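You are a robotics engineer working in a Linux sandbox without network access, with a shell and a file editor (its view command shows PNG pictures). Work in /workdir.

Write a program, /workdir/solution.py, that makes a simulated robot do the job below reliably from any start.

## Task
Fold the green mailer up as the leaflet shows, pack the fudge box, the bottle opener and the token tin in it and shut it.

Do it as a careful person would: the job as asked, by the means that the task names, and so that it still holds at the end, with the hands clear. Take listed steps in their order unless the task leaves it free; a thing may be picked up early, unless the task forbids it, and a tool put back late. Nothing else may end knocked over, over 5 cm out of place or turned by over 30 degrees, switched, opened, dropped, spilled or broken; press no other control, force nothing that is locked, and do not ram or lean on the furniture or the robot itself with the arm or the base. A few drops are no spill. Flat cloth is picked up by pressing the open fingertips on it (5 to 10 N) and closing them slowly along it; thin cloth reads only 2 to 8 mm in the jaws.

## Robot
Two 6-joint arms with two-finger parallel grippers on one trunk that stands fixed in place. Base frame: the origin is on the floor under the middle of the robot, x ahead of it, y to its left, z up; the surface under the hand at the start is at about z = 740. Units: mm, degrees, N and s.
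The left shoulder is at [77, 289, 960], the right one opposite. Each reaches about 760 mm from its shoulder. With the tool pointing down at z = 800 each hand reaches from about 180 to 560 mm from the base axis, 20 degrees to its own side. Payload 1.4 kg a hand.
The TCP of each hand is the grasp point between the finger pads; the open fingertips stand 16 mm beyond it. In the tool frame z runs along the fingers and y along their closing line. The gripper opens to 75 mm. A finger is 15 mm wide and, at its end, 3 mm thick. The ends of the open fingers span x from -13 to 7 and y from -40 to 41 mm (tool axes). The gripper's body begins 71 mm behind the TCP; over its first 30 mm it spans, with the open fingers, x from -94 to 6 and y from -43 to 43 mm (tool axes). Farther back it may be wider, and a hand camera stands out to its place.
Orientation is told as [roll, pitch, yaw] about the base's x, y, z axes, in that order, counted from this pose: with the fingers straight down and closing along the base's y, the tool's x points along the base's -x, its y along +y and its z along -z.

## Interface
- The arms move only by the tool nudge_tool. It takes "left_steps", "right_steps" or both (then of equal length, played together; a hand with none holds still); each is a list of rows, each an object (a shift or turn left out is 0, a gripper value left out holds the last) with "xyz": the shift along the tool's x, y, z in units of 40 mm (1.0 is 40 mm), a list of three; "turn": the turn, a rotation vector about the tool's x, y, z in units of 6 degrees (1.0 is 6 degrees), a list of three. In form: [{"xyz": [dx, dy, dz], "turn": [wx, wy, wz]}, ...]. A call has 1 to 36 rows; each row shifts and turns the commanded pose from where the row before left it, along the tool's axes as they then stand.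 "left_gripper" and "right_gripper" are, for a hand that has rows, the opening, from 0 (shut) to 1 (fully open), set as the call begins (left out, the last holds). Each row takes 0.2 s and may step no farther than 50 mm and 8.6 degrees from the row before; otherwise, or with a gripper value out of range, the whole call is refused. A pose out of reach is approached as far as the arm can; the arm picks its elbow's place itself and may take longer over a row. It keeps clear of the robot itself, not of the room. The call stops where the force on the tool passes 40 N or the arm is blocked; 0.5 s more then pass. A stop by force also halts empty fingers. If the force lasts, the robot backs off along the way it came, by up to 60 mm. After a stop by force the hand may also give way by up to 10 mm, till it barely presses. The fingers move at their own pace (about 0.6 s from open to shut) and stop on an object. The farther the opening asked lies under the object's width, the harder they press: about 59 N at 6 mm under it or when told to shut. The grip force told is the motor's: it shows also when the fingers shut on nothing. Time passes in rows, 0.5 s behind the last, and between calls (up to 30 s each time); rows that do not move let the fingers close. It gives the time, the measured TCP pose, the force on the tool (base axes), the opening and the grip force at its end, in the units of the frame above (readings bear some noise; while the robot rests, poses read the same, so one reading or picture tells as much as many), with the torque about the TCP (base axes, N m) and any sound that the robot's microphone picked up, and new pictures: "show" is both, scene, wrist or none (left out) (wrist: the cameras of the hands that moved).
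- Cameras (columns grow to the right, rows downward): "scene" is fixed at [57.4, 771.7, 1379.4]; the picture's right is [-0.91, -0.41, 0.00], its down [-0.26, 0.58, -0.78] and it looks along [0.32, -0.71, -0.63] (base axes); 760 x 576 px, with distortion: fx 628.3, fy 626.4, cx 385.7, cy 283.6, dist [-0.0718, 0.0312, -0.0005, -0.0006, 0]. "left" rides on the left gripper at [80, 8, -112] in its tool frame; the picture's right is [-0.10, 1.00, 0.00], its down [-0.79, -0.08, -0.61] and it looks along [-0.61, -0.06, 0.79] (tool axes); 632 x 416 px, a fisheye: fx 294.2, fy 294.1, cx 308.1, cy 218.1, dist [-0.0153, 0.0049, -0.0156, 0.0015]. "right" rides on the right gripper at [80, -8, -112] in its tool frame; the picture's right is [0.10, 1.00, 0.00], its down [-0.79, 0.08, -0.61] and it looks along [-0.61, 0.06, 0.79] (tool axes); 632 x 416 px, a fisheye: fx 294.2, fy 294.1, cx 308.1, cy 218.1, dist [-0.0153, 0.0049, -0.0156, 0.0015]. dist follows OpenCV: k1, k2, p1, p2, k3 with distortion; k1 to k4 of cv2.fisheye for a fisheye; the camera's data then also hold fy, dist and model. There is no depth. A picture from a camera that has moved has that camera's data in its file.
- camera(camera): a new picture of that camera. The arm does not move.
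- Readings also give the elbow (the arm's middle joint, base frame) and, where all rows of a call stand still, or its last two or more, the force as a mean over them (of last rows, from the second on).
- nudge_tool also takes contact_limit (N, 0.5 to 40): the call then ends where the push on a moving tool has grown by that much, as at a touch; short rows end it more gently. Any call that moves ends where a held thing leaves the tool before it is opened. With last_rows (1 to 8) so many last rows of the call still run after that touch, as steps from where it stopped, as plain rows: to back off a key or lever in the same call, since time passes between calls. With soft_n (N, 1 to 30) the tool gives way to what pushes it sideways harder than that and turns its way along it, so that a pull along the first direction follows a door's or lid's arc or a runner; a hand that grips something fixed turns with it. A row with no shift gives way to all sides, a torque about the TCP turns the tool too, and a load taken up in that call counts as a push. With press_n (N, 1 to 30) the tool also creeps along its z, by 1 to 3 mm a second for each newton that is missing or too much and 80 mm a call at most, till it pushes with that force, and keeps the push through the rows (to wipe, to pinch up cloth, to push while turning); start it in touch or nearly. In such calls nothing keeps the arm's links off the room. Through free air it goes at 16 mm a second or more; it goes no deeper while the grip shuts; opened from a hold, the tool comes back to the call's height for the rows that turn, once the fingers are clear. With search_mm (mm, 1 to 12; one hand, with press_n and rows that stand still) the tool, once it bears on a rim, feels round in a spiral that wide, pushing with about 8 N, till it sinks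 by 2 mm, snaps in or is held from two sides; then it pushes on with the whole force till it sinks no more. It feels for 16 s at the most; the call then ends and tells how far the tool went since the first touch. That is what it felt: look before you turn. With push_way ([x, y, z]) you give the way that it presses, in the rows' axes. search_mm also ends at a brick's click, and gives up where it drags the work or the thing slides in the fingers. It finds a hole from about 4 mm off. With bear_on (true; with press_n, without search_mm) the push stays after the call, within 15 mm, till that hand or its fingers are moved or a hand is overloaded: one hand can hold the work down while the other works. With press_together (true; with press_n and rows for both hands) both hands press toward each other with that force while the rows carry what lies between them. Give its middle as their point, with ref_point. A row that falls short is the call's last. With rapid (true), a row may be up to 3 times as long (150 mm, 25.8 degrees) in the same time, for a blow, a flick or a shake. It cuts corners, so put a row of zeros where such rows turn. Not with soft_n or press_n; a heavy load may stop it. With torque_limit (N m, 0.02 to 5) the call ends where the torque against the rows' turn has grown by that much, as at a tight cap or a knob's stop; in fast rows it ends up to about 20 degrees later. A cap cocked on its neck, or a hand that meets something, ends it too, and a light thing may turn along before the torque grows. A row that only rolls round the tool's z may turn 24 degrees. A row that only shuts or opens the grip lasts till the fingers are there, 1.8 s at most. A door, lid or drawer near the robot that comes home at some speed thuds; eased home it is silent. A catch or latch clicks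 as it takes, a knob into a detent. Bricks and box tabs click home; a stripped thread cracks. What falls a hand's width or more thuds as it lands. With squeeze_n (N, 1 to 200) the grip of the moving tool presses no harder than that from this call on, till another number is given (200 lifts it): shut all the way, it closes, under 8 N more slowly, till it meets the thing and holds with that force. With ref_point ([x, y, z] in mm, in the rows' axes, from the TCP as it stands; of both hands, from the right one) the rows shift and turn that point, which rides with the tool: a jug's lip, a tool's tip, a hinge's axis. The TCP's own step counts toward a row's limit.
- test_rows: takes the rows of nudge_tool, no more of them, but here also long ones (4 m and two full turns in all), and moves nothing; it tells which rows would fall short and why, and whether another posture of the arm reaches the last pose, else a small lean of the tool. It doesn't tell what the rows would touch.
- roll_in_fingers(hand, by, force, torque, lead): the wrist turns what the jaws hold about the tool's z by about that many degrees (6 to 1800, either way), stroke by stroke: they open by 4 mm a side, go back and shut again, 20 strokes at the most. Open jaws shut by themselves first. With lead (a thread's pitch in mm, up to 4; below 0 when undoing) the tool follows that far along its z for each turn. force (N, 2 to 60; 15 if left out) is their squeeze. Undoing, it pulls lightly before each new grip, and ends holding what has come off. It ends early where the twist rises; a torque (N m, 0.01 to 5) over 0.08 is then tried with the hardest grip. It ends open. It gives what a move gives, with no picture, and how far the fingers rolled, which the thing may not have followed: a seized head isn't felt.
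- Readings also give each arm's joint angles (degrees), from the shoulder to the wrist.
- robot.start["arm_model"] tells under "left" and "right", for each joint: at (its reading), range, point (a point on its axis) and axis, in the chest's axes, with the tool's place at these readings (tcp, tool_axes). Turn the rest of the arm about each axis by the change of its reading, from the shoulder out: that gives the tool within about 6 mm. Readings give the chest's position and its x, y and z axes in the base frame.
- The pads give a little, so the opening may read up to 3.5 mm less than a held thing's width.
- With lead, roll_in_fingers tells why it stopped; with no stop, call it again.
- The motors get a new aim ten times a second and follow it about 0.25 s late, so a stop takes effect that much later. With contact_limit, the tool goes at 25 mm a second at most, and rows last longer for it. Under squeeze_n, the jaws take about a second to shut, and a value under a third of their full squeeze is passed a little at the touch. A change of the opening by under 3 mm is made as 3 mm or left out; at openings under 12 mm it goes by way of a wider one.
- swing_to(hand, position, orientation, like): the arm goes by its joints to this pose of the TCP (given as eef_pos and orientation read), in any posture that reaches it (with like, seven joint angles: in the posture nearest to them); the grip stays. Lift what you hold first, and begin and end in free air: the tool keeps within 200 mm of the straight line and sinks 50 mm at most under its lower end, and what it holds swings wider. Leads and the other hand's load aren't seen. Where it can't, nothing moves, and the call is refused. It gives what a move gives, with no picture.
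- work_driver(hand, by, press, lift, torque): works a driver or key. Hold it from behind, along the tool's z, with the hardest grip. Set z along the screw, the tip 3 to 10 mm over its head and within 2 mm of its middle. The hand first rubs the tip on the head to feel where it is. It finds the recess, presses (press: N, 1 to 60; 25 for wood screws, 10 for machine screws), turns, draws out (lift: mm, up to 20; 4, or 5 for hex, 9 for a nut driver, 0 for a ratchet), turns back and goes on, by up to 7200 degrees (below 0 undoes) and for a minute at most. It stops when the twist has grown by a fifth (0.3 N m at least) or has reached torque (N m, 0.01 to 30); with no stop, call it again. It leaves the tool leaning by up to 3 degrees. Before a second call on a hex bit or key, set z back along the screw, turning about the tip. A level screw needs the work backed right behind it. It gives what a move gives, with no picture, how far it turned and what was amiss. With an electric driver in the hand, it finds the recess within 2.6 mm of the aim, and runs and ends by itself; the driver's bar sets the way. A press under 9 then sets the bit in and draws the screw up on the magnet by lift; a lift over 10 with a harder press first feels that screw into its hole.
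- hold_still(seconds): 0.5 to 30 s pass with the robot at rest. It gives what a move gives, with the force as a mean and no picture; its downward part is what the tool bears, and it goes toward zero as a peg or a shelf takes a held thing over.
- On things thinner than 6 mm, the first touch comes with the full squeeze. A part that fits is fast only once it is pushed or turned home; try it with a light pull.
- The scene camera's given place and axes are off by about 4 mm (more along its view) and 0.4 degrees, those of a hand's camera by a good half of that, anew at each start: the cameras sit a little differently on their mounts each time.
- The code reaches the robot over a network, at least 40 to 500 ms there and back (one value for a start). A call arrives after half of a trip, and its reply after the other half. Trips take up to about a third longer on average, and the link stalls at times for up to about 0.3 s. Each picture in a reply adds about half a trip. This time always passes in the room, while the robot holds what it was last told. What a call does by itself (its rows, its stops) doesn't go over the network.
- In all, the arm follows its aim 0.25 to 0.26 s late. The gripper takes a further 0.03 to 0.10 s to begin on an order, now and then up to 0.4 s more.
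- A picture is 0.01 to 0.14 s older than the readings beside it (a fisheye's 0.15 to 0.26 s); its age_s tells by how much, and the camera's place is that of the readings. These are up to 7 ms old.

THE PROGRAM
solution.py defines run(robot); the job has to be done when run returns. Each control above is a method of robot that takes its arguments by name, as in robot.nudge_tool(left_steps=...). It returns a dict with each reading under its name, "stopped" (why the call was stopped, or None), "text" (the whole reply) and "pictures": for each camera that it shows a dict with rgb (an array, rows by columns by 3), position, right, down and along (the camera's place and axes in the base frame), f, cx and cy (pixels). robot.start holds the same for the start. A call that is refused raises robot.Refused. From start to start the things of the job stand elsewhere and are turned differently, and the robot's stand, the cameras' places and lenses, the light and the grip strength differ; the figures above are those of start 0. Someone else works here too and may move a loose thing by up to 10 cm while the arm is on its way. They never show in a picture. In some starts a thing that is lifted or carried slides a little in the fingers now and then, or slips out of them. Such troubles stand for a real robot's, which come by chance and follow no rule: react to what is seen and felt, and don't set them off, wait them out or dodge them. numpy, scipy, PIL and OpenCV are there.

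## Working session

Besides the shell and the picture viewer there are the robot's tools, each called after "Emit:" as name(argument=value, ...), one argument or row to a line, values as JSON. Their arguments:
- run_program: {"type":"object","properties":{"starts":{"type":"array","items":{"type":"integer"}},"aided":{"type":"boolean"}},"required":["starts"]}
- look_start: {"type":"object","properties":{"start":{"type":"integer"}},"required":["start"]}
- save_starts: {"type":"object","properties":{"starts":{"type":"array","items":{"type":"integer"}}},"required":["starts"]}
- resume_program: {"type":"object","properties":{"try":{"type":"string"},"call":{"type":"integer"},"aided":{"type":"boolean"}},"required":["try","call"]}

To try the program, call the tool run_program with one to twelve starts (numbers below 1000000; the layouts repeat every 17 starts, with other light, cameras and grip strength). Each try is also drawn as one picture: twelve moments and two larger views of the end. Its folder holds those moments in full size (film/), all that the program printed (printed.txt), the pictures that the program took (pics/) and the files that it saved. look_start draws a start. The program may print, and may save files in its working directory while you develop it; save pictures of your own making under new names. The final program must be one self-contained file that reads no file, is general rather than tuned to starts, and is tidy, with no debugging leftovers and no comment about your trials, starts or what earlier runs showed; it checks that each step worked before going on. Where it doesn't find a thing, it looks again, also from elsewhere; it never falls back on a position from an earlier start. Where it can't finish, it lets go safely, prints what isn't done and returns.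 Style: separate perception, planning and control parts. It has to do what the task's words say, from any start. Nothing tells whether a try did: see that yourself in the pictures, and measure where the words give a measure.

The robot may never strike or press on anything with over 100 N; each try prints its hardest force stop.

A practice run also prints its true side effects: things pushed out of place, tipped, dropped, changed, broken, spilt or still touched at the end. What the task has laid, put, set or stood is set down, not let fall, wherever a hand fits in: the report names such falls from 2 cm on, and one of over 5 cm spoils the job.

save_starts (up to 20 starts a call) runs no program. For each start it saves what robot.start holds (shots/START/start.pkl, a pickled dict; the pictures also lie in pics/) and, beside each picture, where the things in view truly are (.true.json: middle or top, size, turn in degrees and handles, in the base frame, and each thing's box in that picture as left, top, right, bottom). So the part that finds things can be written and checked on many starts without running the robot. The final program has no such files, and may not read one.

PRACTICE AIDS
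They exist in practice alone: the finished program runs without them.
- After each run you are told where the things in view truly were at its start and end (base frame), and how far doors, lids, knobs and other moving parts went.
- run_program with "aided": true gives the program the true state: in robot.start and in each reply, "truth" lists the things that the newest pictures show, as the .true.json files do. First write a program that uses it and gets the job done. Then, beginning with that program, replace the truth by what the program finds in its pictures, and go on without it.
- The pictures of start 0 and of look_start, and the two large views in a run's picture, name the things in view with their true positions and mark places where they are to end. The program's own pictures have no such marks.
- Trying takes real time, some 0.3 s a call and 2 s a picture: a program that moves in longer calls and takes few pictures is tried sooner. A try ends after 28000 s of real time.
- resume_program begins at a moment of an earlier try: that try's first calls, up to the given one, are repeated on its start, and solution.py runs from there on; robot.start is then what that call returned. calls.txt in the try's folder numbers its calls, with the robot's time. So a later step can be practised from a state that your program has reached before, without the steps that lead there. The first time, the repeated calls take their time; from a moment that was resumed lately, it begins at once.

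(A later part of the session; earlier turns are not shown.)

```bash
cd /workdir && sed -n 520,700p src/g_job.py; cat src/f_ctl.py
```

```text
        for arm, b in benches.items(): note("let go", arm, b)
        rig.move({arm: [shift(*b.vector([40, 0, 0])) @ arm.goal, b.hand([185, -50, 150], 90, (20, -45))] for arm, b in benches.items()})

    def push_tuck(self, hold, width, stages):
        """Push through stages of (two numbers for the pose, force back, force down); the other hand backs the box."""
        worker, stop, bench = self.arm_at(LEFT), self.arm_at(RIGHT), Bench(self.box)
        forces = np.array([[0, back, -down] for *_, back, down in stages])
        self.steer({worker: [hold(*stage[:2]) for stage in stages], stop: [stop.goal] * len(stages)},
                   {worker: bench.vector(forces), stop: bench.vector(forces * [0, -1, 0])}, bench, {worker: width})

    def measure_lid(self, arm, lid, tuck):
        if not self.measure([arm], {"lid": lid, "tuck": tuck}):
            self.angles.update(lid=lid, tuck=tuck)

    def tuck_in(self):
        """First a finger's side bends the tuck by its edge, then the open fingers lead it behind the front wall."""
        rig, worker, stop, bench = self.rig, self.arm_at(LEFT), self.arm_at(RIGHT), Bench(self.box)

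        def by_tip(lid, tuck):
            return bench.hand(on_tuck(lid, tuck, 42, -3), 0, (-27, -15))

        def by_edge(lid, tuck):
            lean = np.interp(lid + tuck, [70, 110, 150], [18, 5, -9])
            return bench.hand(on_tuck(lid, tuck, 58, 1.3), 0, (-27, lean)) @ shift(0, -8.5, 19)

        def astride(lid, tuck):
            lean = np.interp(lid + tuck, [140, 170], [40, 30])
            return bench.hand(on_tuck(lid, tuck, 42, -1), 0, (-18, -lean)) @ shift(0, 24, 0)

        def on_lid(lid, lean):
            return bench.hand(on_panel("lid", {"back": 89, "lid": lid}, [0, 197, -1]), 0, (-18, -lean)) @ shift(0, -29, 0)

        stand, aside = bench.hand([-10, 65, 42], 192, (48, 14)), bench.hand([165, 75, 70], 170, (45, -5))
        lid, tuck = self.angles["lid"], min(self.angles["tuck"], 10)
        rig.travel({stop: aside, worker: shift(*bench.vector([-70, -10, 30])) @ by_tip(lid - 2, tuck)}, grips={stop: 0, worker: 0}, rest=0)
        rig.move({stop: [shift(*bench.vector([x, 12, 0])) @ stand for x in (90, 0)],
                  worker: [shift(0, 0, z) @ by_tip(lid - 2, tuck) for z in (25, 10)]}, rest=0)
        rig.move({stop: stand, worker: by_tip(lid, tuck)}, speed=40)
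        rig.move({worker: [by_tip(a, 10) for a in (lid / 2 + 24, 49)]}, push={worker: -1.0 * UP}, speed=60, rest=2)
        note("lid down", worker, bench)
        rig.move({worker: [shift(*bench.vector([0, -45, 35])) @ worker.goal, shift(*bench.vector([0, -35, 15])) @ by_edge(49, 5)]}, rest=2)
        self.measure_lid(worker, 47, 10)
        bench, lid, tuck = Bench(self.box), self.angles["lid"], self.angles["tuck"]
        rig.move({worker: shift(*bench.vector([0, -12, 8])) @ by_edge(lid, tuck)}, rest=2)
        rig.settle(worker)
        rig.move({worker: by_edge(lid, tuck)}, speed=40)
        note("at edge", worker, bench)
        self.push_tuck(by_edge, 0, [(lid, tuck + 9, 6, 4), (48, 30, 7, 3.5), (48, 44, 7, 3), (48, 58, 7, 2.8), (48, 72, 7, 2.6),
                                 (48, 84, 7, 2.5), (47, 95, 6.5, 2.5)])
        self.dwell()
        rig.move({worker: [by_edge(48, a) for a in (85, 70, 55)] + [shift(*bench.vector([0, -25, 8])) @ by_edge(48, 50)],
                  stop: [stand] * 4}, speed=80)
        note("released", worker, bench)
        rig.move({worker: shift(*bench.vector([0, -75, 5])) @ astride(45, 15)}, rest=0)
        rig.move({worker: astride(45, 15)}, grips={worker: 48}, rest=2)
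        self.measure_lid(worker, 47, 54)
        bench, lid, tuck = Bench(self.box), self.angles["lid"], self.angles["tuck"]
        rig.move({worker: astride(lid, tuck - 16), stop: bench.hand([-10, 65, 42], 192, (48, 14))}, rest=2)
        rig.settle(worker)
        rig.move({worker: astride(lid, tuck)}, speed=40)
        note("at face", worker, bench)
        self.push_tuck(astride, 48, [(lid + 1, tuck + 12, 3.3, 2.6), (50, 82, 4, 2.6), (51, 94, 4.5, 2.6), (53, 105, 5, 2.6),
                                 (57, 110, 4.5, 3), (63, 110, 4, 3.4), (67, 109, 3.5, 3.8)])
        self.push_tuck(on_lid, 58, [(70, 22, 0, 4), (73, 12, 0, 4), (78, 4, 0, 5), (84, -2, 0, 6), (90, -5, 0, 8)])
        rig.move({worker: [shift(0, 0, z) @ worker.goal for z in (10, 50, 110)],
                  stop: [stop.goal, shift(*bench.vector([0, 12, 0])) @ stop.goal, aside]}, speed=100)

    def shut_lid(self):
        rig, worker, bench = self.rig, self.arm_at(LEFT), Bench(self.box)
        grip = 0, (-12, -4)
        rig.move({worker: bench.hand([0, -32, 110], *grip)}, grips={worker: 0})
        for z, force in ((85, 2), (72, 5), (64, 9)):
            rig.move({worker: bench.hand([0, -32, z], *grip)}, push={worker: -force * UP}, speed=40)
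            note("shutting", worker, bench)
        self.dwell()
        self.lift(worker, by=100)

    def lies_at(self, target, within, turned):
        off = gap(self.box, target)
        return np.linalg.norm(off[:2]) < within and abs(off[5]) < turned

    def stages(self):
        """The job in its order."""
        def both(name, angle):
            return {(name, LEFT): angle, (name, RIGHT): angle}

        def folded(least):
            return lambda: all(self.angles[name] > angle for name, angle in least.items())

        def sideways(within, turned):
            return Stage("turn the blank", self.turn_sideways, {}, lambda: self.lies_at(sideways_pose(self.table), within, turned), 8)

        def square(within, turned):
            return Stage("turn the mailer", self.turn_square, {"front": 88}, lambda: self.lies_at(square_pose(self.table), within, turned), 5)

        still_sideways, still_square = sideways(35, 14), square(30, 10)
        yield Stage("clear the space", self.clear_space, {}, lambda: not self.in_the_way(), 12)
        yield sideways(15, 6)
        yield Stage("loosen the front wall", self.loosen_front, {"front": 20}, folded({"front": 10}), 6, still_sideways)
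        yield Stage("loosen the tuck", self.loosen_tuck, {"tuck": 21}, folded({"tuck": 10}), 6, still_sideways)
        yield Stage("raise the back wall", self.fold_back, {"back": 91, "lid": -6, "tuck": 18, **both("back ear", -40)},
                    folded({"back": 82}), 3, still_sideways)
        yield Stage("raise the front wall", self.fold_front, {"front": 90, **both("front ear", -29)}, folded({"front": 82}), 3)
        yield square(20, 6)
        for side, hand_name in ((LEFT, "left"), (RIGHT, "right")):
            ears = [("back ear", side), ("front ear", side)]
            yield Stage(f"fold the {hand_name} ears", partial(self.fold_ears, side), {**dict.fromkeys(ears, 80), "back": 84, "front": 84},
                        folded(dict.fromkeys(ears, 55)), 3, still_square)
        for side, hand_name in ((RIGHT, "right"), (LEFT, "left")):
            rolled = {("outer", side): 90, ("top", side): 93, ("inner", side): 87, ("back ear", side): 89, ("front ear", side): 89,
                      "back": 88, "front": 88}
            yield Stage(f"roll the {hand_name} side", partial(self.raise_side, side), rolled,
                        folded({("outer", side): 80, ("top", side): 60}), 3, still_square)
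        for item in self.items:
            yield Stage(f"pack the {item.name}", partial(self.pack, item), {}, partial(self.is_packed, item), 8, still_square)
        yield Stage("crease the lid", self.crease_lid, {"lid": 53, "tuck": 20, **both("wing", -11)}, folded({"lid": 38}), 3, still_square)
        yield Stage("fold the wings", self.fold_wings, {"lid": 39, "tuck": 4, **both("wing", 87)}, folded(both("wing", 72)), 3)
        yield Stage("tuck the lid in", self.tuck_in, {"lid": 91, "tuck": 88}, folded({"lid": 75, "tuck": 75}), 3)
        yield Stage("shut the lid", self.shut_lid, {"lid": 91}, folded({"lid": 86}), 3)

    def back_off(self):
        """Let go, and draw both hands out along their fingers and then up."""
        rig = self.rig
        rig.carrying = False
        for arm in rig.arms:
            if arm.goal[2, 3] < 900:
                try:
                    rig.move({arm: [arm.pose @ shift(0, 0, -z) for z in (5, 70)]}, grips={arm: min(75, arm.width + 16)},
                             wait=3, speed=80, squeeze_n=200)
                    rig.move({arm: shift(0, 30 * arm.outward, max(0, 900 - arm.goal[2, 3])) @ arm.goal})
                except Trouble as trouble:
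                    log("while backing off:", trouble)

    def achieve(self, stage):
        """Work at a stage, and measure the mailer after each try, until it is done."""
        for _ in range(stage.tries):
            if stage.done():
                return
            if stage.first:
                self.achieve(stage.first)
            try:
                stage.action()
            except Trouble as trouble:
                log("TROUBLE", trouble)
                self.back_off()
            self.locate(stage.changes)
        if not stage.done():
            raise Trouble(f"it did not work to {stage.name}")


# changes: the crease angles that the action is meant to leave; first: a stage that has to hold before each try
Stage = namedtuple("Stage", "name action changes done tries first", defaults=[None])


def run(robot):
    job = Job(Rig(robot))
    to_do = list(job.stages())
    try:
        job.survey()
        while to_do:
            job.achieve(to_do[0])
            to_do.pop(0)
        print("The mailer is folded, packed and shut.")
    except (Trouble, robot.Refused) as trouble:
        job.back_off()
        print(f"Stopped: {trouble}. Not done: {', '.join(stage.name for stage in to_do)}.")


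# ======================================================================
# Control: the arms, commanded in true room coordinates
# ======================================================================

TIP = np.array([0.0, 0, 16])   # the shut fingertips in the tool's frame
HAND_BALLS = np.array([[-25, 0, -35, 25], [-43, 25, -85, 30], [-43, -25, -85, 30], [-70, 0, -85, 28],
                       [85, 0, -118, 28], [-43, 0, -166, 45]], float)   # middle and radius, in the tool's frame
STAND = np.array([[0, 0, 835], [163, 440, 20]])                         # middle and half size
FORCE_STEP = 7.0   # a push changes by no more than this from row to row


class Trouble(Exception):
    """A step did not work."""


def wrenches(forces):
    """Forces, with a torque of zero where none is given."""
    forces = np.atleast_2d(forces)
    return np.pad(forces, ((0, 0), (0, 6 - forces.shape[1])))


class Arm:
    def __init__(self, name, start):
        self.name = name
        self.chain = Chain(start["arm_model"][name], np.array(start["chest position"]))
        self.errors = ERROR_MEAN.copy()
        self.outward = 1 if name == "left" else -1
        self.sightings, self.tips, self.wood = [], [], None
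        self.heading = np.zeros(6)
        self.push = np.zeros(6)   # the force and torque that the present aim is meant to give
        self.lags = np.array([-FRICTION_LAG, FRICTION_LAG])
        self.run_up = np.zeros(6)
        self.take(start)
        self.aim, self.aim_q, self.goal_q = self.reading, self.q, self.q
        self.mount = self.nominal_mount = inv(self.reading) @ View(start["pictures"][name]).pose

    def take(self, reply):
        turn = Rotation.from_euler("xyz", reply[self.name + "_orientation"], degrees=True).as_matrix()
        self.reading = frame(turn @ DOWN, reply[self.name + "_eef_pos"])
        self.q = self.chain.solve(self.reading, np.array(reply[self.name + "_joint angles"])[JOINTS])[0]
        self.force = np.array(reply.get(self.name + "_mean force", reply[self.name + "_wrist_force"]))
        self.width = reply[self.name + "_gripper_width"]

    @property
    def link_q(self):
        """The links' angles: the motors' angles less the play in the gears."""
        return self.q - BACKLASH * np.clip((self.aim_q - self.q) / FRICTION_LAG, -1, 1)

    @property
    def pose(self):
        """Where the fingertips truly are."""
        return self.chain.true_pose(self.link_q, self.errors) @ shift(*TIP)

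    @property
    def goal(self):
        """Where the fingertips were last sent."""
        return self.chain.true_pose(self.goal_q, self.errors) @ shift(*TIP)

    def camera_at(self, q):
        return self.chain.true_pose(q, self.errors) @ self.mount

    def easy_lean(self, points, more=0):
        """The lean toward the shoulder that brings points on the table well within reach."""
        home = self.chain.points[0, :2] - np.asarray(points)[..., :2]
        return unit(home) * (more + np.maximum(0, np.linalg.norm(home, axis=-1, keepdims=True) - 440) * 0.23)

    def bearing(self, point):
        """The direction from the shoulder to a point."""
        x, y = np.asarray(point)[:2] - self.chain.points[0, :2]
        return np.degrees(np.arctan2(y, x))

    def posture(self, poses):
        """Joint angles for fingertip poses, found from the arm's middle posture, and by how much each is missed."""
        return self.chain.solve(poses @ shift(*-TIP), MIDDLE_POSTURE, self.errors)

    def ease(self, poses, obstacles=None):
        """How far from joint limits (degrees), the stand and obstacles (mm) the poses are; below 0 they won't do."""
        q, miss = self.posture(poses)
        limits = np.minimum(q - self.chain.limits[:, 0], self.chain.limits[:, 1] - q).min(-1)
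        tool = self.chain.read_pose(q)
        balls = (tool[..., None, :3, :3] @ HAND_BALLS[:, :3, None])[..., 0] + tool[..., None, :3, 3]
        stand = (np.linalg.norm(np.maximum(0, np.abs(balls - STAND[0]) - STAND[1]), axis=-1) - HAND_BALLS[:, 3]).min(-1)
        room = limits + 99 if obstacles is None else (distances(balls, obstacles) - HAND_BALLS[:, 3]).min(-1)
        return np.minimum.reduce([limits - 5, stand - 30, room - 12]) - 10 * (miss > 1) * miss

    def joints_for(self, poses):
        """Joint angles along a way of fingertip poses, from the present posture on, and by how much each is missed."""
        q, miss = self.chain.solve(poses @ shift(*-TIP), self.goal_q, self.errors)
        for _ in range(4):
            first = (miss > 1).argmax()
            if first:
                q[first:], miss[first:] = self.chain.solve(poses[first:] @ shift(*-TIP), q[first - 1], self.errors)
        return q, miss

    def plan(self, poses, forces):
        """Joint aims that follow the poses in spite of friction, and push with the forces."""
        q, miss = self.joints_for(poses)
        if miss.max() > 5:
            raise Trouble(f"the {self.name} hand cannot reach {np.round(poses[miss.argmax(), :3, 3])}")
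        jacobian = self.chain.jacobian(q, TIP) * np.repeat([np.degrees(1e-3), 1], 3)[:, None]
        aims = []
        for row, extra in zip(q, (jacobian * forces[..., None]).sum(1) / STIFFNESS):
            moved = row - self.goal_q
            self.heading = np.clip(self.heading + moved / 0.15, -1, 1)
            self.run_up = np.where(moved * self.run_up >= 0, self.run_up + moved, moved)
            aims.append(row + self.lead(self.heading) + extra)
            self.goal_q = row
        self.push = forces[-1]
        return np.array(aims)

    def lead(self, heading):
        """How far the aim has to run ahead of joints that move this way."""
        return self.lags.mean(0) + heading * ((self.lags[1] - self.lags[0]) / 2 + BACKLASH)

    def learn_lags(self):
        """After a free move, note how far each joint that ran a good way stayed behind its aim."""
        for way, sign in enumerate((-1, 1)):
            lag = sign * np.clip(sign * (self.aim_q - self.q), 0.3 * FRICTION_LAG, 1.7 * FRICTION_LAG)
            self.lags[way] += np.where(sign * self.run_up > 3, 0.25 * (lag - self.lags[way]), 0)

    def correction(self):
        """A joint aim that takes each joint the rest of the way to its goal."""
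        miss = self.goal_q - self.link_q
        lag = self.aim_q - self.q
        far = np.abs(miss) > 0.15
        onward = lag * np.sign(miss) > 0.6 * FRICTION_LAG
        aim = np.where(onward, self.aim_q + 0.8 * miss, self.goal_q + self.lead(0.8 * np.sign(miss)))
        self.heading = np.where(far, np.sign(miss), self.heading)
        return np.where(far, aim, self.aim_q)


class Rig:
    """Both arms."""

    def __init__(self, robot):
        self.robot = robot
        self.left, self.right = Arm("left", robot.start), Arm("right", robot.start)
        self.arms = [self.left, self.right]
        self.reply = robot.start
        self.carrying = False
        self.clicks = 0

    def take(self, reply):
        self.reply = reply
        self.clicks += str(reply.get("heard")).count("click")
        for arm in self.arms:
            arm.take(reply)

    def send(self, aims, grips=None, **options):
        """Play joint aims, {arm: rows}."""
        count = max(len(a) for a in aims.values())
        tracks = {arm: np.vstack([arm.aim_q, a] + [a[-1:]] * (count - len(a))) for arm, a in aims.items()}
        strides = np.array([gap(p[1:], p[:-1]) for p in (arm.chain.read_pose(t) for arm, t in tracks.items())])
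        parts = np.maximum(np.linalg.norm(strides[..., :3], axis=-1) / 45, np.linalg.norm(strides[..., 3:], axis=-1) / 8)
        times = np.concatenate([i + np.arange(1, n + 1) / n for i, n in enumerate(parts.max(0).astype(int) + 1)])
        while len(times):
            call = dict(options)
            for arm, track in tracks.items():
                q = np.array([np.interp(times[:36], np.arange(count + 1), joint) for joint in track.T]).T
                poses = arm.chain.read_pose(q)
                steps = inv(np.concatenate([[arm.aim], poses[:-1]])) @ poses
                call[arm.name + "_steps"] = [{"xyz": (s[:3, 3] / 40).tolist(), "turn": (unrot(s) / 6).tolist()}
                                             for s in steps]
                if grips and arm in grips:
                    call[arm.name + "_gripper"] = float(np.clip(grips[arm] / 75, 0, 1))
                arm.aim, arm.aim_q = poses[-1], q[-1]
            self.take(self.robot.nudge_tool(**call))
            times = times[36:]
            if self.reply["stopped"] or "short by" in self.reply["text"]:
                log("STOP", self.reply["stopped"], [l for l in self.reply["text"].split("\n") if "short" in l])
                return self.recover(tracks, grips, options)

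    def recover(self, tracks, grips, options):
        """A stop cancels the aims of both arms. Fingers that merely slid off the card go on; all else is trouble."""
        reason = self.reply["stopped"] or "a hand fell short of its pose"
        done = sum(np.abs(track[1:] - arm.q).sum(1) for arm, track in tracks.items()).argmin()
        rest = {arm: tracks[arm][1 + done:] if arm in tracks else arm.aim_q[None] for arm in self.arms}
        wishes = {arm: (arm.goal_q, arm.push) for arm in self.arms}
        for arm in self.arms:
            self.anchor(arm)
        if self.carrying or "left the tool" not in reason:
            raise Trouble(reason)
        for arm in self.arms:
            arm.goal_q, arm.push = wishes[arm]
        self.send({arm: np.vstack([np.linspace(arm.q, rows[0], 3, endpoint=False), rows]) for arm, rows in rest.items()}, grips, **options)

    def anchor(self, arm):
        """After a stop, give the arm a known aim again: the pose that it is in."""
        arm.aim, arm.aim_q, arm.goal_q, arm.push = arm.reading, arm.q, arm.q, np.zeros(6)
        turn = Rotation.from_matrix(arm.aim[:3, :3] @ DOWN).as_euler("xyz", degrees=True)
        try:
            self.take(self.robot.swing_to(hand=arm.name, position=arm.aim[:3, 3].tolist(), orientation=turn.tolist()))
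        except self.robot.Refused as e:
            log("refused", e)

    def move(self, paths, speed=150, push=None, grips=None, wait=0, rest=1, **options):
        """Take the fingertips through poses, {arm: poses}, in step with each other. push: {arm: force or forces}."""
        ways = {arm: np.concatenate([[arm.goal], np.reshape(p, (-1, 4, 4))]) for arm, p in paths.items()}
        legs = np.array([gap(w[1:], w[:-1]) for w in ways.values()])
        lengths = np.maximum(np.linalg.norm(legs[..., :3], axis=-1), 4 * np.linalg.norm(legs[..., 3:], axis=-1)).max(0)
        marks = np.concatenate([[0], np.cumsum(lengths + 1e-3)])
        pushes = {arm: wrenches((push or {}).get(arm, np.zeros(3))) + np.zeros((len(lengths), 1)) for arm in ways}
        ramp = int(max(np.linalg.norm((pushes[arm][0] - arm.push)[:3]) for arm in ways) / FORCE_STEP)
        count, wait = int(marks[-1] / (0.2 * speed)) + 1, max(wait, ramp)
        at = np.interp(np.arange(1 - wait, count + 1) / count * marks[-1], marks, np.arange(len(marks)))
        leg = np.minimum(at.astype(int), len(lengths) - 1)
        aims = {}
        for (arm, way), steps in zip(ways.items(), legs):
            poses = nudged(way[leg], steps[leg] * (at - leg)[:, None])
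            forces = pushes[arm][leg]
            forces[:ramp] = np.linspace(arm.push, forces[0], ramp + 2)[1:-1]
            rows = arm.plan(poses, forces)
            aims[arm] = np.vstack([rows] + [rows[-1:]] * rest)
        self.send(aims, grips, **options)
        if rest >= 2 and not push:
            for arm in aims:
                arm.learn_lags()

    def travel(self, goals, speed=220, rest=2, **options):
        """Straight through free air to poses, {arm: pose}, turning the hand the way that its joints allow."""
        paths = {}
        for arm, goal in goals.items():
            by_joints = arm.chain.true_pose(np.linspace(arm.goal_q, arm.posture(goal)[0], 9)[1:], arm.errors) @ shift(*TIP)
            by_joints[-1] = goal
            straight = frame(by_joints[:, :3, :3], np.linspace(arm.goal[:3, 3], goal[:3, 3], 9)[1:])
            paths[arm] = straight if arm.joints_for(straight)[1].max() < 1 else by_joints
        self.move(paths, speed, rest=rest, **options)

    def press(self, forces, first=0.08):
        """Lean on what the fingertips touch, building the forces up gently."""
        shares = [s for s in (0.08, 0.16, 0.3, 0.6, 1, 1) if s >= first]
        self.send({arm: arm.plan(np.array([arm.goal] * len(shares)), arm.push + np.outer(shares, wrenches(force) - arm.push))
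                   for arm, force in forces.items()})

    def settle(self, *arms, within=1.2, tries=3):
        """Bring free hands the last millimetres to their goals."""
        for _ in range(tries):
            off = [arm for arm in arms if np.linalg.norm(arm.pose[:3, 3] - arm.goal[:3, 3]) > within]
            if off:
                self.send({arm: np.array([arm.correction()] * 2) for arm in off})

    def grip(self, widths, **options):
        self.send({arm: arm.aim_q[None] for arm in widths}, widths, **options)

    def look(self, arm):
        """A new picture from a hand's camera, placed by the error model."""
        self.seen = self.robot.camera(camera=arm.name)
        view = View(self.seen["pictures"][arm.name])
        view.arm, view.q, view.pose = arm, arm.link_q, arm.camera_at(arm.link_q)
        arm.wood = view.name_colours(arm.wood, arm.mount, arm.width)
        return view


def hand(point, yaw=0, lean=(0, 0)):
    """A fingertip pose: fingers down, the hand's bulk toward yaw, then the wrist leant over toward lean (x, y)."""
    return frame(rot(np.asarray(lean, float) @ [[0, 1, 0], [-1, 0, 0]]) @ rot([0, 0, yaw]) @ DOWN, point)


class Bench:
    """The mailer's frame; with side -1 it is mirrored, so that one plan serves both ends."""

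    def __init__(self, box, side=1, slack=1.0):
        self.frame = box @ np.diag([side, 1.0, 1, 1])
        self.slack = np.array([slack, 1])   # the share of each lean that is used
        self.flip = np.diag([1, side, 1.0, 1])

    def place(self, poses):
        return self.frame @ np.asarray(poses) @ self.flip

    def hand(self, points, yaw, lean=(0, 0)):
        return self.place(hand(points, yaw, self.slack * lean))

    def vector(self, v):
        return np.asarray(v, float) @ self.frame[:3, :3].T

    def wrench(self, force, lever):
        force = self.vector(force)
        return np.concatenate([force, np.cross(self.vector(lever), force) / 1000])

    def tip(self, arm):
        return apply(inv(self.frame), arm.pose[:3, 3])
```

```bash
cd /workdir && cat src/f_scout.py src/d_mailer.py; cat x/dev.py x/dbg.py; cat sg mk
```

```text
# ======================================================================
# Control: looking around
# ======================================================================

# The left hand's x, y, z and yaw; the right hand mirrors it.
STAND_BACK = (370, 230, 960, 0)
LOOKOUTS = [(300, 380, 950, 0), (330, 400, 950, -85), (440, 330, 940, 40), (420, 200, 960, -50), (290, 300, 950, -30)]
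# Around the blank: x, y, z, yaw and lean.
SIGHTING_POSES = [(20, 30, 160, -20, -20, 10), (40, 60, 110, -50, -20, 20), (-40, 90, 90, 20, 0, 30), (60, -40, 80, -70, -30, 10),
                  (0, -40, 130, 0, -35, -10), (-70, 20, 70, -100, -20, 15), (50, 110, 70, 40, -20, 10), (20, 0, 90, -35, -30, -10)]
SURE = 0.55   # a match at least this good is the item


class Scout:
    """What is known of the table, the mailer and the items, and the moves that find it out."""

    def __init__(self, rig):
        self.rig = rig
        self.items = things_to_pack()
        self.box = self.table = None
        self.angles = dict.fromkeys(CREASES, 0.0)

    def go_to(self, lookout, *arms, opening=0):
        x, y, z, yaw = lookout
        arms = arms or self.rig.arms
        goals = {arm: hand([x, arm.outward * y, z], arm.outward * yaw) for arm in arms}
        self.rig.travel(goals, grips=dict.fromkeys(arms, opening))
        for arm in arms:
            if np.abs(arm.aim_q - arm.q).max() > 3:
                log("ASTRAY", arm.name, arm.aim_q - arm.q)
                self.rig.anchor(arm)
                self.rig.travel({arm: goals[arm]})

    def sight(self, arm):
        """Look at the flat blank and learn from it how the arm errs. view.camera is None if it is not seen."""
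        view = self.rig.look(arm)
        tips = finger_tips(view, arm.nominal_mount)
        if tips is not None:
            arm.tips.append(tips)
            arm.mount = fit_mount(view, arm.nominal_mount, np.median(arm.tips, 0))
        view.camera = sight_blank(view, self.box)
        if view.camera is not None:
            if self.box is None:
                self.box = laid_flat(view.pose @ inv(view.camera))
            log(arm.name, "off", gap(self.box @ view.camera, view.pose), len(arm.tips))
            arm.sightings.append((view.q, view.camera))
            self.box = calibrate(self.rig.arms, self.box)
        return view

    def sight_from(self, lookout):
        self.go_to(lookout, opening=75)
        return [self.sight(arm) for arm in self.rig.arms]

    def sight_closely(self, arm):
        s, (x, y) = arm.outward, (400, 0) if self.box is None else self.box[:2, 3]
        middle = np.array([np.clip(x, 380, 450), s * np.clip(s * y / 2, 0, 80), TABLE_Z])
        self.go_to(LOOKOUTS[0], *[other for other in self.rig.arms if other is not arm], opening=75)
        views = []
        for x, y, z, yaw, ahead, aside in SIGHTING_POSES:
            self.rig.travel({arm: hand(middle + [x, s * y, z], s * yaw, (ahead, s * aside))}, speed=170, rest=3)
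            views.append(self.sight(arm))
        self.go_to(STAND_BACK, arm, opening=75)
        return views

    def survey(self):
        """Find the blank, calibrate the arms on it, and find the table's edges and the items."""
        arms = self.rig.arms
        for _ in range(3):
            self.box = None
            for arm in arms:
                arm.sightings = []
            first = self.sight_from(LOOKOUTS[0]) + self.sight_from(STAND_BACK)
            close = [view for arm in arms for view in self.sight_closely(arm)]
            last = self.sight_from(STAND_BACK)
            views = first + close + last
            for view in views:
                view.pose = view.arm.camera_at(view.q)
            moves = [np.linalg.norm(gap(view.pose @ inv(view.camera), self.box)[:3]) for view in views if view.camera is not None]
            log("moves", moves)
            if min(len(arm.sightings) for arm in arms) >= 6 and sorted(moves)[-2] < 6:
                break
        else:
            raise Trouble("the flat mailer is not found, or it does not lie still")
        self.table = Table(views)
        for item in self.items:
            if not self.spot(item, first + last):
                self.search(item)

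    def spot(self, item, views):
        """Look for an item all over the table."""
        matches = [find_item(view, item, flat_pose(450, 0, 0), (350, 640)) for view in views]
        score, pose = max(matches, key=lambda match: match[0] - (self.table.room(match[1][:3, 3]) < -60))
        log("spot", item.name, score, pose[:2, 3], yaw_of(pose))
        if score > SURE:
            item.pose = pose
        return score > SURE

    def search(self, item):
        for lookout in [STAND_BACK] + LOOKOUTS:
            self.go_to(lookout)
            if self.spot(item, [self.rig.look(arm) for arm in self.rig.arms]):
                return
        raise Trouble(f"the {item.name} is not found")

    def measure(self, arms, changes):
        """Measure the mailer from where these hands are; False if that fails."""
        found = measure_mailer([self.rig.look(arm) for arm in arms], self.box, self.angles, changes)
        if found:
            self.box, self.angles = found
        return bool(found)

    def locate(self, changes):
        """Stand back and measure the mailer. changes: the crease angles that the last step was meant to leave."""
        for lookout in (STAND_BACK, LOOKOUTS[0], LOOKOUTS[-1]):
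            self.go_to(lookout)
            if self.measure(self.rig.arms, changes):
                return
        raise Trouble("the mailer is not found")


# ======================================================================
# The mailer: panels as cut from the flat blank. x runs along the long walls, y toward the lid.
# ======================================================================

BOARD = 2.6
LEFT, RIGHT = -1, 1


def mirrored(half):
    return half + [(-x, y) for x, y in half[::-1]]


def blank_panels():
    """name: (parent, a point of the crease, the flat direction away from the crease, outline)."""
    notch = [(10, -121.8), (7, -114.8), (0.1, -111.8)]
    panels = {
        "base": (None, None, None, mirrored([(98.4, -59), (98.4, 59)])),
        "front": ("base", (0, -59), (0, -1), mirrored(notch[::-1] + [(95, -121.8), (95, -59)])),
        "back": ("base", (0, 59), (0, 1), mirrored([(95, 59), (95, 122)])),
        "lid": ("back", (0, 122), (0, 1), mirrored([(87, 122), (87, 236.7)])),
        "tuck": ("lid", (0, 236.7), (0, 1), mirrored([(82.5, 236.7), (82.2, 274.6), (77, 286.9), (65.1, 294.4)])),
    }
    ear = [(95, 62), (145, 62), (149.5, 66), (149.5, 104.1), (124.4, 118), (95, 119.9)]
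    wing = [(87, 124.7), (99.9, 127.3), (112.5, 135.5), (126.3, 150.2), (140.8, 172.9), (140.8, 211.8), (87, 230.8)]
    for s in (LEFT, RIGHT):
        for name, parent, crease, outline in (
                ("front ear", "front", 95, [(x, -y) for x, y in ear]),
                ("back ear", "back", 95, ear),
                ("outer", "base", 98.4, [(98.4, -60.5), (161.3, -60.5), (161.3, 60.5), (98.4, 60.5)]),
                ("top", ("outer", s), 161.3, [(161.3, -56.6), (168.1, -56.3), (168.1, 56.3), (161.3, 56.6)]),
                ("inner", ("top", s), 168.1, [(168.1, -56.3), (228.7, -53.4), (228.7, 53.4), (168.1, 56.3)]),
                ("wing", "lid", 87, wing)):
            panels[name, s] = (parent, (s * crease, 0), (s, 0), [(s * x, y) for x, y in outline])
    return panels


PANELS = blank_panels()


def panel_poses(angles):
    """Where each panel's flat coordinates lie in the base panel's frame, at these crease angles."""
    poses = {}
    for name, (parent, crease, away, _) in PANELS.items():
        if parent is None:
            poses[name] = np.eye(4)
        else:
            axis = np.array([away[1], -away[0], 0.0])
            poses[name] = poses[parent] @ turn_about(np.array([*crease, BOARD / 2]), np.multiply.outer(angles.get(name, 0), axis))
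    return poses


def on_panel(name, angles, point):
    """Where a point of a panel, given in flat coordinates, lies at these crease angles."""
    return apply(panel_poses(angles)[name], point)


def on_blank(points):
    """Which flat points lie on the card."""
    shapes = [np.array(p[3], np.float32) for p in PANELS.values()]
    return np.array([any(cv2.pointPolygonTest(s, (float(x), float(y)), False) >= 0 for s in shapes) for x, y in points])


def blank_rim(step=4.0):
    """Points along the flat blank's outer rim, with their outward normals."""
    points, normals = [], []
    for *_, outline in PANELS.values():
        corners = np.array(outline, float)
        sense = np.sign(cv2.contourArea(corners.astype(np.float32), True))
        for a, b in zip(corners, np.roll(corners, -1, 0)):
            length = np.linalg.norm(b - a)
            if length > 11:
                along = np.linspace(3, length - 3, max(2, int(length / step)))
                points += list(a + np.outer(along, (b - a) / length))
                normals += [sense * np.array([b[1] - a[1], a[0] - b[0]]) / length] * len(along)
    points, normals = np.array(points), np.array(normals)
    tab = (np.abs(points[:, 0]) > 225) & (np.abs(np.abs(points[:, 1]) - 31) < 13)
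    keep = ~on_blank(points + 5 * normals) & ~tab
    return (np.column_stack([points[keep], np.full(keep.sum(), BOARD)]),
            np.column_stack([normals[keep], np.zeros(keep.sum())]))


RIM, RIM_NORMALS = blank_rim()
JOB=None;DRY=globals().get('DRY',False);TRUTH={};GAUGE=np.eye(4);NV=[0]
TN={'front':'front wall','back':'back wall','lid':'lid','tuck':'tuck flap'}
for _s,_n in((-1,'left'),(1,'right')):
    for _k,_v in{'front ear':'front ear','back ear':'back ear','outer':'outer wall','top':'wall top','inner':'inner wall','wing':'lid wing'}.items(): TN[_k,_s]=f'{_n} {_v}'
def short(k): return k if isinstance(k,str) else 'LxR'[k[1]+1]+''.join(w[0] for w in k[0].split())
def tpose(n):
    t=TRUTH.get(n);return None if t is None else GAUGE@flat_pose(*t['centre'][:2],t['yaw'])
def tangles(): return {k:TRUTH['green mailer '+v]['now'] for k,v in TN.items() if 'green mailer '+v in TRUTH}
def note(t,arm=None,bench=None):
    rig=JOB.rig;x=[]
    if arm:
        B=bench.frame[:3,:3].T
        x=[bench.tip(arm),'lag',B@gap(arm.goal,arm.pose)[:3],'w',arm.width,'F',[int(np.linalg.norm(a.force)) for a in rig.arms]]
    log(round(rig.reply['t'],1),t,*x,tru(rig.reply))
    if any(x['name']=='green mailer' and x['centre'][2]<700 for x in rig.reply.get('truth',[])): raise Fatal('fell')
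class Fatal(Exception): pass
def note_item(item):
    p=tpose(item.name)
    if p is not None: log('   item err',item.name,gap(item.pose,p)[[0,1,5]],'z',TRUTH[item.name]['centre'][2],'tilt',TRUTH[item.name]['tilt'])
_take=Rig.take
def _t(self,reply):
    _take(self,reply)
    for l in reply.get('text','').split('\n'):
        if l.strip() and not l.startswith(('t:','left','right','chest','truth','stops so','stopped in')) and not DRY: log('  TXT',reply.get('t'),l[:150])
Rig.take=_t
_look=Rig.look;SAVED=open('views.pkl','wb');LOOKS=[]
def _l(self,arm):
    v=_look(self,arm);TRUTH.update({t['name']:t for t in self.seen.get('truth',[])});NV[0]+=1;LOOKS.append(NV[0])
    if not DRY:
        pickle.dump(dict(kind='view',n=NV[0],t=self.reply['t'],arm=arm.name,pose=v.pose,q=v.q,wood=arm.wood,mount=arm.mount,width=arm.width,truth=self.seen.get('truth'),gauge=GAUGE,
            pic=dict(self.seen['pictures'][arm.name],rgb=cv2.imencode('.png',np.uint8(v.rgb),[cv2.IMWRITE_PNG_COMPRESSION,1])[1])),SAVED);SAVED.flush()
    return v
Rig.look=_l
_measure=Scout.measure
def _m(self,arms,changes):
    TRUTH.clear();LOOKS.clear();box,angles=self.box,dict(self.angles);t0=time.process_time()
    if DRY: self.angles.update(changes)
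    ok=_measure(self,arms,changes);M,A=tpose('green mailer'),tangles()
    if DRY: self.box,self.angles=box,{**angles,**changes}
    pickle.dump(dict(kind='measure',views=list(LOOKS),box=box,angles=angles,changes=changes,M=M,A=A,stage=STAGE[0]),SAVED);SAVED.flush()
    log(round(self.rig.reply['t'],1),'SEEN' if ok else 'UNSEEN',self.box[:2,3],round(yaw_of(self.box),1),' '.join(f'{short(k)}:{self.angles[k]:.0f}' for k in CREASES if k in changes or abs(self.angles[k]-angles[k])>3),f'cpu {time.process_time()-t0:.1f}')
    if M is not None:
        e=gap(self.box,M)[[0,1,5]];bad={short(k):(round(self.angles[k]),round(a)) for k,a in A.items() if abs(self.angles[k]-a)>3}
        log('   ERR',e,bad)
        if TRUTH['green mailer']['centre'][2]<700: raise Fatal('fell')
        if OVERRIDE:
            if np.abs(e).max()>4 or not ok: self.box=M;log('   override pose')
            for k,a in A.items():
                if abs(self.angles[k]-a)>6 or not ok: self.angles[k]=a
            return True
    return ok
Scout.measure=_m;STAGE=['']
def run(robot):
    global JOB,GAUGE
    if FROM:
        S=pickle.load(open(FROM,'rb'));rig=Rig.__new__(Rig);rig.robot=robot;rig.reply=robot.start;rig.carrying=False;rig.clicks=0;job=Job(rig)
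        for i,n in enumerate(('left','right')):
            a=Arm.__new__(Arm);a.__dict__=S['arms'][i];c=Chain.__new__(Chain);c.__dict__=a.chain;a.chain=c;setattr(rig,n,a)
        rig.arms=[rig.left,rig.right];job.__dict__.update(S['job']);GAUGE=S['gauge'];job.table=Table.__new__(Table);job.table.__dict__=S['table']
        for it,p in zip(job.items,S['poses']): it.pose=p
    else: job=Job(Rig(robot));rig=job.rig
    JOB=job
    if DRY: robot.sync(rig)
    def mark(n):
        STAGE[0]=n
        pickle.dump(dict(arms=[dict(a.__dict__,chain=a.chain.__dict__) for a in rig.arms],job={k:v for k,v in job.__dict__.items() if k not in('rig','items','table')},
            poses=[i.pose for i in job.items],table=job.table.__dict__,gauge=GAUGE,t=rig.reply['t']),open(n.replace(' ','_')+'.pkl','wb'))
        log('==',n,rig.reply['t'])
    n='survey'
    try:
        if not FROM:
            job.survey();M=tpose('green mailer')
            if M is not None: GAUGE=job.box@inv(M)
            log('SURVEY',job.box[:2,3],yaw_of(job.box),'gauge',gap(GAUGE,np.eye(4))[[0,1,5]],job.table.__dict__)
            for it in job.items: note_item(it)
        on=not FROM
        for i,st in enumerate(job.stages()):
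            on=on or i==FIRST
            if on:
                n=f'{i:02d} {st.name}';mark(n);job.achieve(st)
                if i==LAST: break
        mark('99 end');print('done',round(rig.reply['t']))
    except (Trouble,Fatal) as e: log('FAILED',n,e);print('failed',n,e)
import pickle, json, os, sys, time
LOG=open('log.txt','w')
def _f(x):
    if isinstance(x,np.ndarray): return np.round(x.astype(float),1).tolist()
    if isinstance(x,(float,np.floating)): return round(float(x),2)
    if isinstance(x,dict): return {k:_f(v) for k,v in x.items()}
    if isinstance(x,(list,tuple)): return [_f(v) for v in x]
    return x
def log(*a): print(*[_f(x) for x in a],file=LOG,flush=True)
def tru(reply):
    o={}
    for t in reply.get('truth',[]):
        n=t['name'].replace('green mailer ','').replace('left','L').replace('right','R').replace(' wall','')
        if 'now' in t: o[n]=t['now'] if abs(t["now"])>1.2 else None
        elif n=='green mailer': o['M']=t['centre']+[t['yaw'],t['tilt']]
    return ' '.join(f'{k}={v}' for k,v in sorted(o.items()) if v is not None)
#!/bin/bash
# ./sg RUN_start FROM TO keys : stage log
./lg2 $1 "$4" | sed -n "/^== $2/,/^== $3/p" | grep -vE "^fit|^\[" | sed -E 's/ back ear=/be=/g;s/ front ear=/fe=/g;s/ outer=/o=/g;s/ top=/t=/g;s/ inner=/i=/g;s/ lid wing=/w=/g;s/ flap//;s/ cpu [0-9.]+//;s/stopped in row//;s/the force on the tool passed its limit at//;s/\(the readings.*//' | grep -v ^STOP
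#!/usr/bin/env python3
"""./mk RUN_startS|-START FIRST LAST [free] [nodry]: stages by number; free = no override by the truth"""
import sys,glob,os,pickle,subprocess
os.chdir('/workdir');run,first,last=sys.argv[1],int(sys.argv[2]),int(sys.argv[3]);frm=None
if run[0]=='-': start=int(run[1:] or 16)
else:
    r,_,s=run.partition(':');d=glob.glob(f'/workdir/runs/{int(r):03d}_start{s}*')[0];start=int(d.split('start')[1])
    frm=(glob.glob(f'{d}/{first:02d}_*.pkl') or [d+'/99_end.pkl'])[0]
    t=pickle.load(open(frm,'rb'))['t'];C=[l.split() for l in open(d+'/calls.txt') if l.split() and l.split()[0].isdigit()]
    c=min(C,key=lambda c:abs(float(c[1])-t));print('resume',os.path.basename(d),'call',c[0],'t',t,c[1],os.path.basename(frm))
src=''.join(open(f).read() for f in sorted(glob.glob('src/[a-y]_*.py')))
open('/tmp/lib.py','w').write(src+'\ndef log(*a): pass\n')
open('solution.py','w').write(src+open('x/dbg.py').read()+f'FROM={frm!r};FIRST={first!r};LAST={last!r};OVERRIDE={"free" not in sys.argv}\n'+open('x/dev.py').read())
if 'nodry' not in sys.argv: print(subprocess.run(['python3','dry.py',str(start%17)],capture_output=True,text=True,stdin=subprocess.DEVNULL,).stdout[-4500:])
```

```bash
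cd /workdir && ./sg 050_start56 09 10 "M,front,back,R outer,R top,R inner,R back ear,R front ear,L back ear,L front ear" | head -50 | cut -c1-260
```

```text
== 09 roll the right side 539.0
550.2 ear held [97.6 24.1 34.9] lag [-0.6 -0.1 0.1] w 2.1 F [6 5] Lbe=75.5 Lfe=79.7 M=[415 1 742 -91 0] Rbe=88.2 Rfe=78.3 back=82.1 front=83
553 ear down [93.1 22.5 32.5] lag [1.9 -4.5 -6.5] w 2.8 F [6 14] M=[416 1 742 -91 0] Rbe=88.3 Rfe=78.6 back=84.7 front=83.4
558.4 ear up [94.7 22.3 33] lag [-1.7 2.3 1.8] w 2.8 F [5 3] M=[417 5 742 -92 0] Rbe=86.8 Rfe=78.4 back=83.9 front=83.5
561.4 ear free [195.4 -44.4 115.1] lag [1.6 -1.6 -2.1] w 35.8 F [5 4] M=[417 5 741 -92 0] Rbe=75.7
568.9 tipped [43.5 -62.7 53.4] lag [-1.8 1.7 -1.1] w 2.6 F [6 1] Lbe=75.4 Lfe=79.6 M=[409 13 754 -90 7] back=83.5 front=88.1
570.7 under [216.7 -20.1 6.9] lag [-0.7 5.1 2.1] w 0 F [6 6] Rfe=78.3
573.5 down [35.6 -60.3 45.7] lag [-0.6 -0.7 -1.7] w 29.6 F [6 6] M=[413 10 742 -89 0] Rbe=75.5 Ri=1.6 Ro=4.1 Rt=1.8 front=87.4
588.9 raised [126.8 -18.2 76] lag [-1.8 3.2 -1] w 0 F [25 3] M=[413 12 741 -89 0] Rbe=82.6 Rfe=83.9 Ri=3.5 Ro=62.9 Rt=4.8 back=79.7 front=82.5
592 upright [96.4 -30.8 67.8] lag [-3.6 10.8 2.7] w 46.9 F [24 5] M=[413 11 741 -89 0] Rbe=102.4 Rfe=107.2 Ri=10.2 Ro=92.4 Rt=16 back=79.6 front=82.3
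594.7 rolled [73.9 -20.3 65.3] lag [4.2 0.3 -4] w 47.1 F [26 7] Rbe=98.9 Rfe=99.9 Ri=14.1 Ro=91.5 Rt=69.2 back=79.8
596.5 down 0.1 [75.3 -20.2 59.9] lag [2.2 0.2 -3.1] w 47.1 F [26 8] Rbe=98.8 Rfe=94.8 Ri=22.7 Ro=90.9 Rt=74.2 back=80.4
598.3 down -0.1 [71.1 -17.8 47.6] lag [6 -2.2 -1.5] w 47.1 F [26 7] Rbe=95.3 Rfe=92.1 Ri=47.6 Ro=90.3 Rt=71.9 back=80.7
599.9 down 0.7 [73.3 -19.3 30.9] lag [3.7 -0.7 2.1] w 47.2 F [26 6] Rbe=89.2 Rfe=89.2 Ri=68.5 Ro=88 Rt=71.1 back=80.9 front=82.4
602 near [77.9 -20.2 13.5] lag [8.6 0.2 1.8] w 27.6 F [26 4] Rbe=89.3 Rfe=89.3 Ri=96 Ro=89 Rt=67 back=81.6 front=82.5
604 shut [87.6 -20.2 12.1] lag [7.4 0.2 7.9] w 8.6 F [25 9] M=[414 11 741 -89 0] Rbe=89.6 Rfe=89.6 Ri=112.5 Ro=90 Rt=67.5 back=82.2 front=82.6
606 tilt [87.9 -22.1 11.4] lag [7.1 2.1 6.1] w 9 F [25 8] Rbe=90 Rfe=90 Ri=112.4 Ro=90.4 Rt=67.6 back=82.6 front=82.7
608.3 dragged [87.3 -21.6 5.5] lag [7.7 1.6 3.2] w 9.2 F [25 19] M=[414 10 741 -89 0] Rbe=89.8 Rfe=89.8 Ri=111.4 Ro=90.3 Rt=68.6 back=82.7 front=82.8
610.4 open [94.2 -19.7 15.7] lag [0.8 -0.3 2.3] w 45.2 F [26 6] Rbe=89.4 Rfe=89.4 Ri=104.1 Ro=89.2 Rt=62.5 back=82.8
618.4 pressed [78.9 -20.3 66.1] lag [13.1 5.3 0.9] w 0 F [25 19] Rbe=110.4 Rfe=106.4 Ri=74.6 Ro=56.2 Rt=43.9 back=83 front=83.7
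626.5 shut [111.6 -19.2 26.7] lag [-16.6 -0.8 -6.7] w 30.9 F [26 7] Rbe=74.1 Rfe=70.6 Ri=-33 Rt=164.2 back=87.4 front=89.5
628.5 tilt [111.9 -19.2 26.1] lag [-16.9 -0.8 -8.6] w 31.3 F [26 16] Rfe=70.7 Ri=-23.7 Rt=155.9 front=90.5
630.3 dragged [114.6 -22 20.4] lag [-19.6 2 -11.7] w 31.3 F [25 30] Rfe=70.2 Ri=-32.5 Rt=164.1 front=91.4
TROUBLE  2 (right hand):  40 N 
644.1 SEEN [416.1 16.7] -91 front:88 back:88 Rfe:89 Rbe:89 Ro:14 Rt:87 Ri:17
   ERR [2.8 -0.8 0.5] {'Rfe': [89 78] 'Rt': [87 95] 'Ri': [17 6]}
653 tipped [43.1 -60 52.9] lag [-1.4 -1 -0.5] w 2.5 F [7 2] Lfe=79.5 M=[416 18 757 -91 7] Rfe=78.5 Ri=6.3 Ro=13.5 Rt=95.2 back=87.1 front=86.8
654.8 under [215.6 -19.7 5] lag [0.4 4.7 4] w 0 F [5 5] Rbe=75.6 front=87.0
657.6 down [35.7 -59.3 45.1] lag [-0.7 -1.7 -1.1] w 29.5 F [6 4] M=[417 15 741 -91 0] back=86.8 front=86.1
673.3 raised [122.1 -18.9 78.9] lag [2.9 3.9 -3.9] w 0 F [26 3] M=[418 14 741 -91 0] Rbe=75.5 Ri=8.8 Ro=13.9 Rt=101.8
676.5 upright [90.6 -25.2 75.4] lag [2.2 5.2 -4.9] w 47.4 F [26 3] Rbe=101.7 Rfe=101.7 Ri=11.9 Ro=23.7 Rt=119.7 back=86 front=85.9
679.3 rolled [75.1 -20.1 61.6] lag [3 0.1 -0.3] w 47.4 F [25 6] Rbe=90 Rfe=90 Ri=18.6 Ro=14.4 Rt=120.9
681 down -0.2 [77.6 -20.6 54.7] lag [-0.1 0.6 2.2] w 47.4 F [26 6] Rbe=88.2 Rfe=88.2 Ri=20.6 Ro=10.6 Rt=122.3
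682.8 down -1 [75.3 -21.3 44.5] lag [1.8 1.3 1.6] w 47.4 F [25 6] Rbe=92.2 Rfe=92.2 Ri=23.3 Ro=8.8 Rt=126.6
684.5 down -1.2 [74 -22 30.6] lag [3 2 2.4] w 47.4 F [25 6] Rbe=97 Rfe=97 Ri=28.2 Ro=4.2 Rt=132.7
686 near [76.5 -22.5 15.7] lag [10 2.5 -0.5] w 28.4 F [25 3] Rbe=103.3 Rfe=103.3 Ri=37.4 Ro=3.6 Rt=137.2
688.1 shut [91.1 -21.1 15.3] lag [3.9 1.1 4.7] w 2.1 F [26 7] Lbe=75.3 Lfe=79.4 M=[417 15 741 -92 0] Rbe=93.6 Rfe=94.6 Ri=67.3 Rt=108.8 back=85.8 front=86.5
690.6 tilt [90.3 -22.3 13.3] lag [4.7 2.3 4.2] w 3.1 F [26 9] M=[417 14 741 -93 0] Rbe=93.7 Rfe=96.1 Ri=68.1 Rt=108.6 front=88.0
692.4 dragged [90.4 -22.7 9.5] lag [4.6 2.7 -0.8] w 2.9 F [25 24] Rbe=93.2 Rfe=96 Ri=71.5 Rt=107 back=86.4 front=90.1
694.4 open [73.4 -23 18.5] lag [21.6 3 -0.5] w 44.9 F [24 7] Lbe=75.2 M=[419 11 741 -92 0] Rbe=92.3 Rfe=98 Ri=61.2 Rt=109.6 back=89.3 front=84.5
702.4 pressed [100.2 -23.8 34.3] lag [-8.2 8.8 32.7] w 0 F [24 6] Rbe=75.6 Rfe=59.1 Ri=32 Rt=96.6 back=89 front=84.1
710 shut [95.1 -19.1 20.2] lag [-0.1 -0.9 -0.2] w 0 F [24 2] Rfe=55.5 Ri=19.6 Ro=8.3 Rt=88.9 front=87.4
712.1 tilt [100 -28 5.2] lag [-5 8 12.3] w 0 F [24 7] Rfe=49.3 Ro=12 front=81.9
713.9 dragged [99.3 -29 3] lag [-4.3 9 5.7] w 0 F [24 22] Rfe=46.1
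715.9 open [100.8 -20 14.8] lag [-5.8 0 3.2] w 45.3 F [25 5] M=[419 10 741 -92 0] Rfe=38.5 Ri=13.4 Ro=10.1 Rt=79.6 front=79.7
723.8 pressed [117.2 -35.1 22.2] lag [-25.2 20.1 44.8] w 0 F [24 3] Rfe=23.3 Ri=11.7 Rt=74.3 front=78.3
731.4 shut [93.8 -22.4 19.8] lag [1.2 2.4 0.2] w 0 F [23 2] Rfe=40.3 Ri=9.4 Ro=11.7 Rt=75.9 front=77.1
733.4 tilt [99.5 -29.6 5] lag [-4.4 9.6 12.5] w 0 F [23 8] 
735.1 dragged [99.5 -29.9 3.2] lag [-4.5 9.9 5.5] w 0 F [23 21] 
737.1 open [100 -20.2 14.7] lag [-5 0.2 3.3] w 44.8 F [25 5] Ri=9.8 Rt=76.4 front=76.8
```

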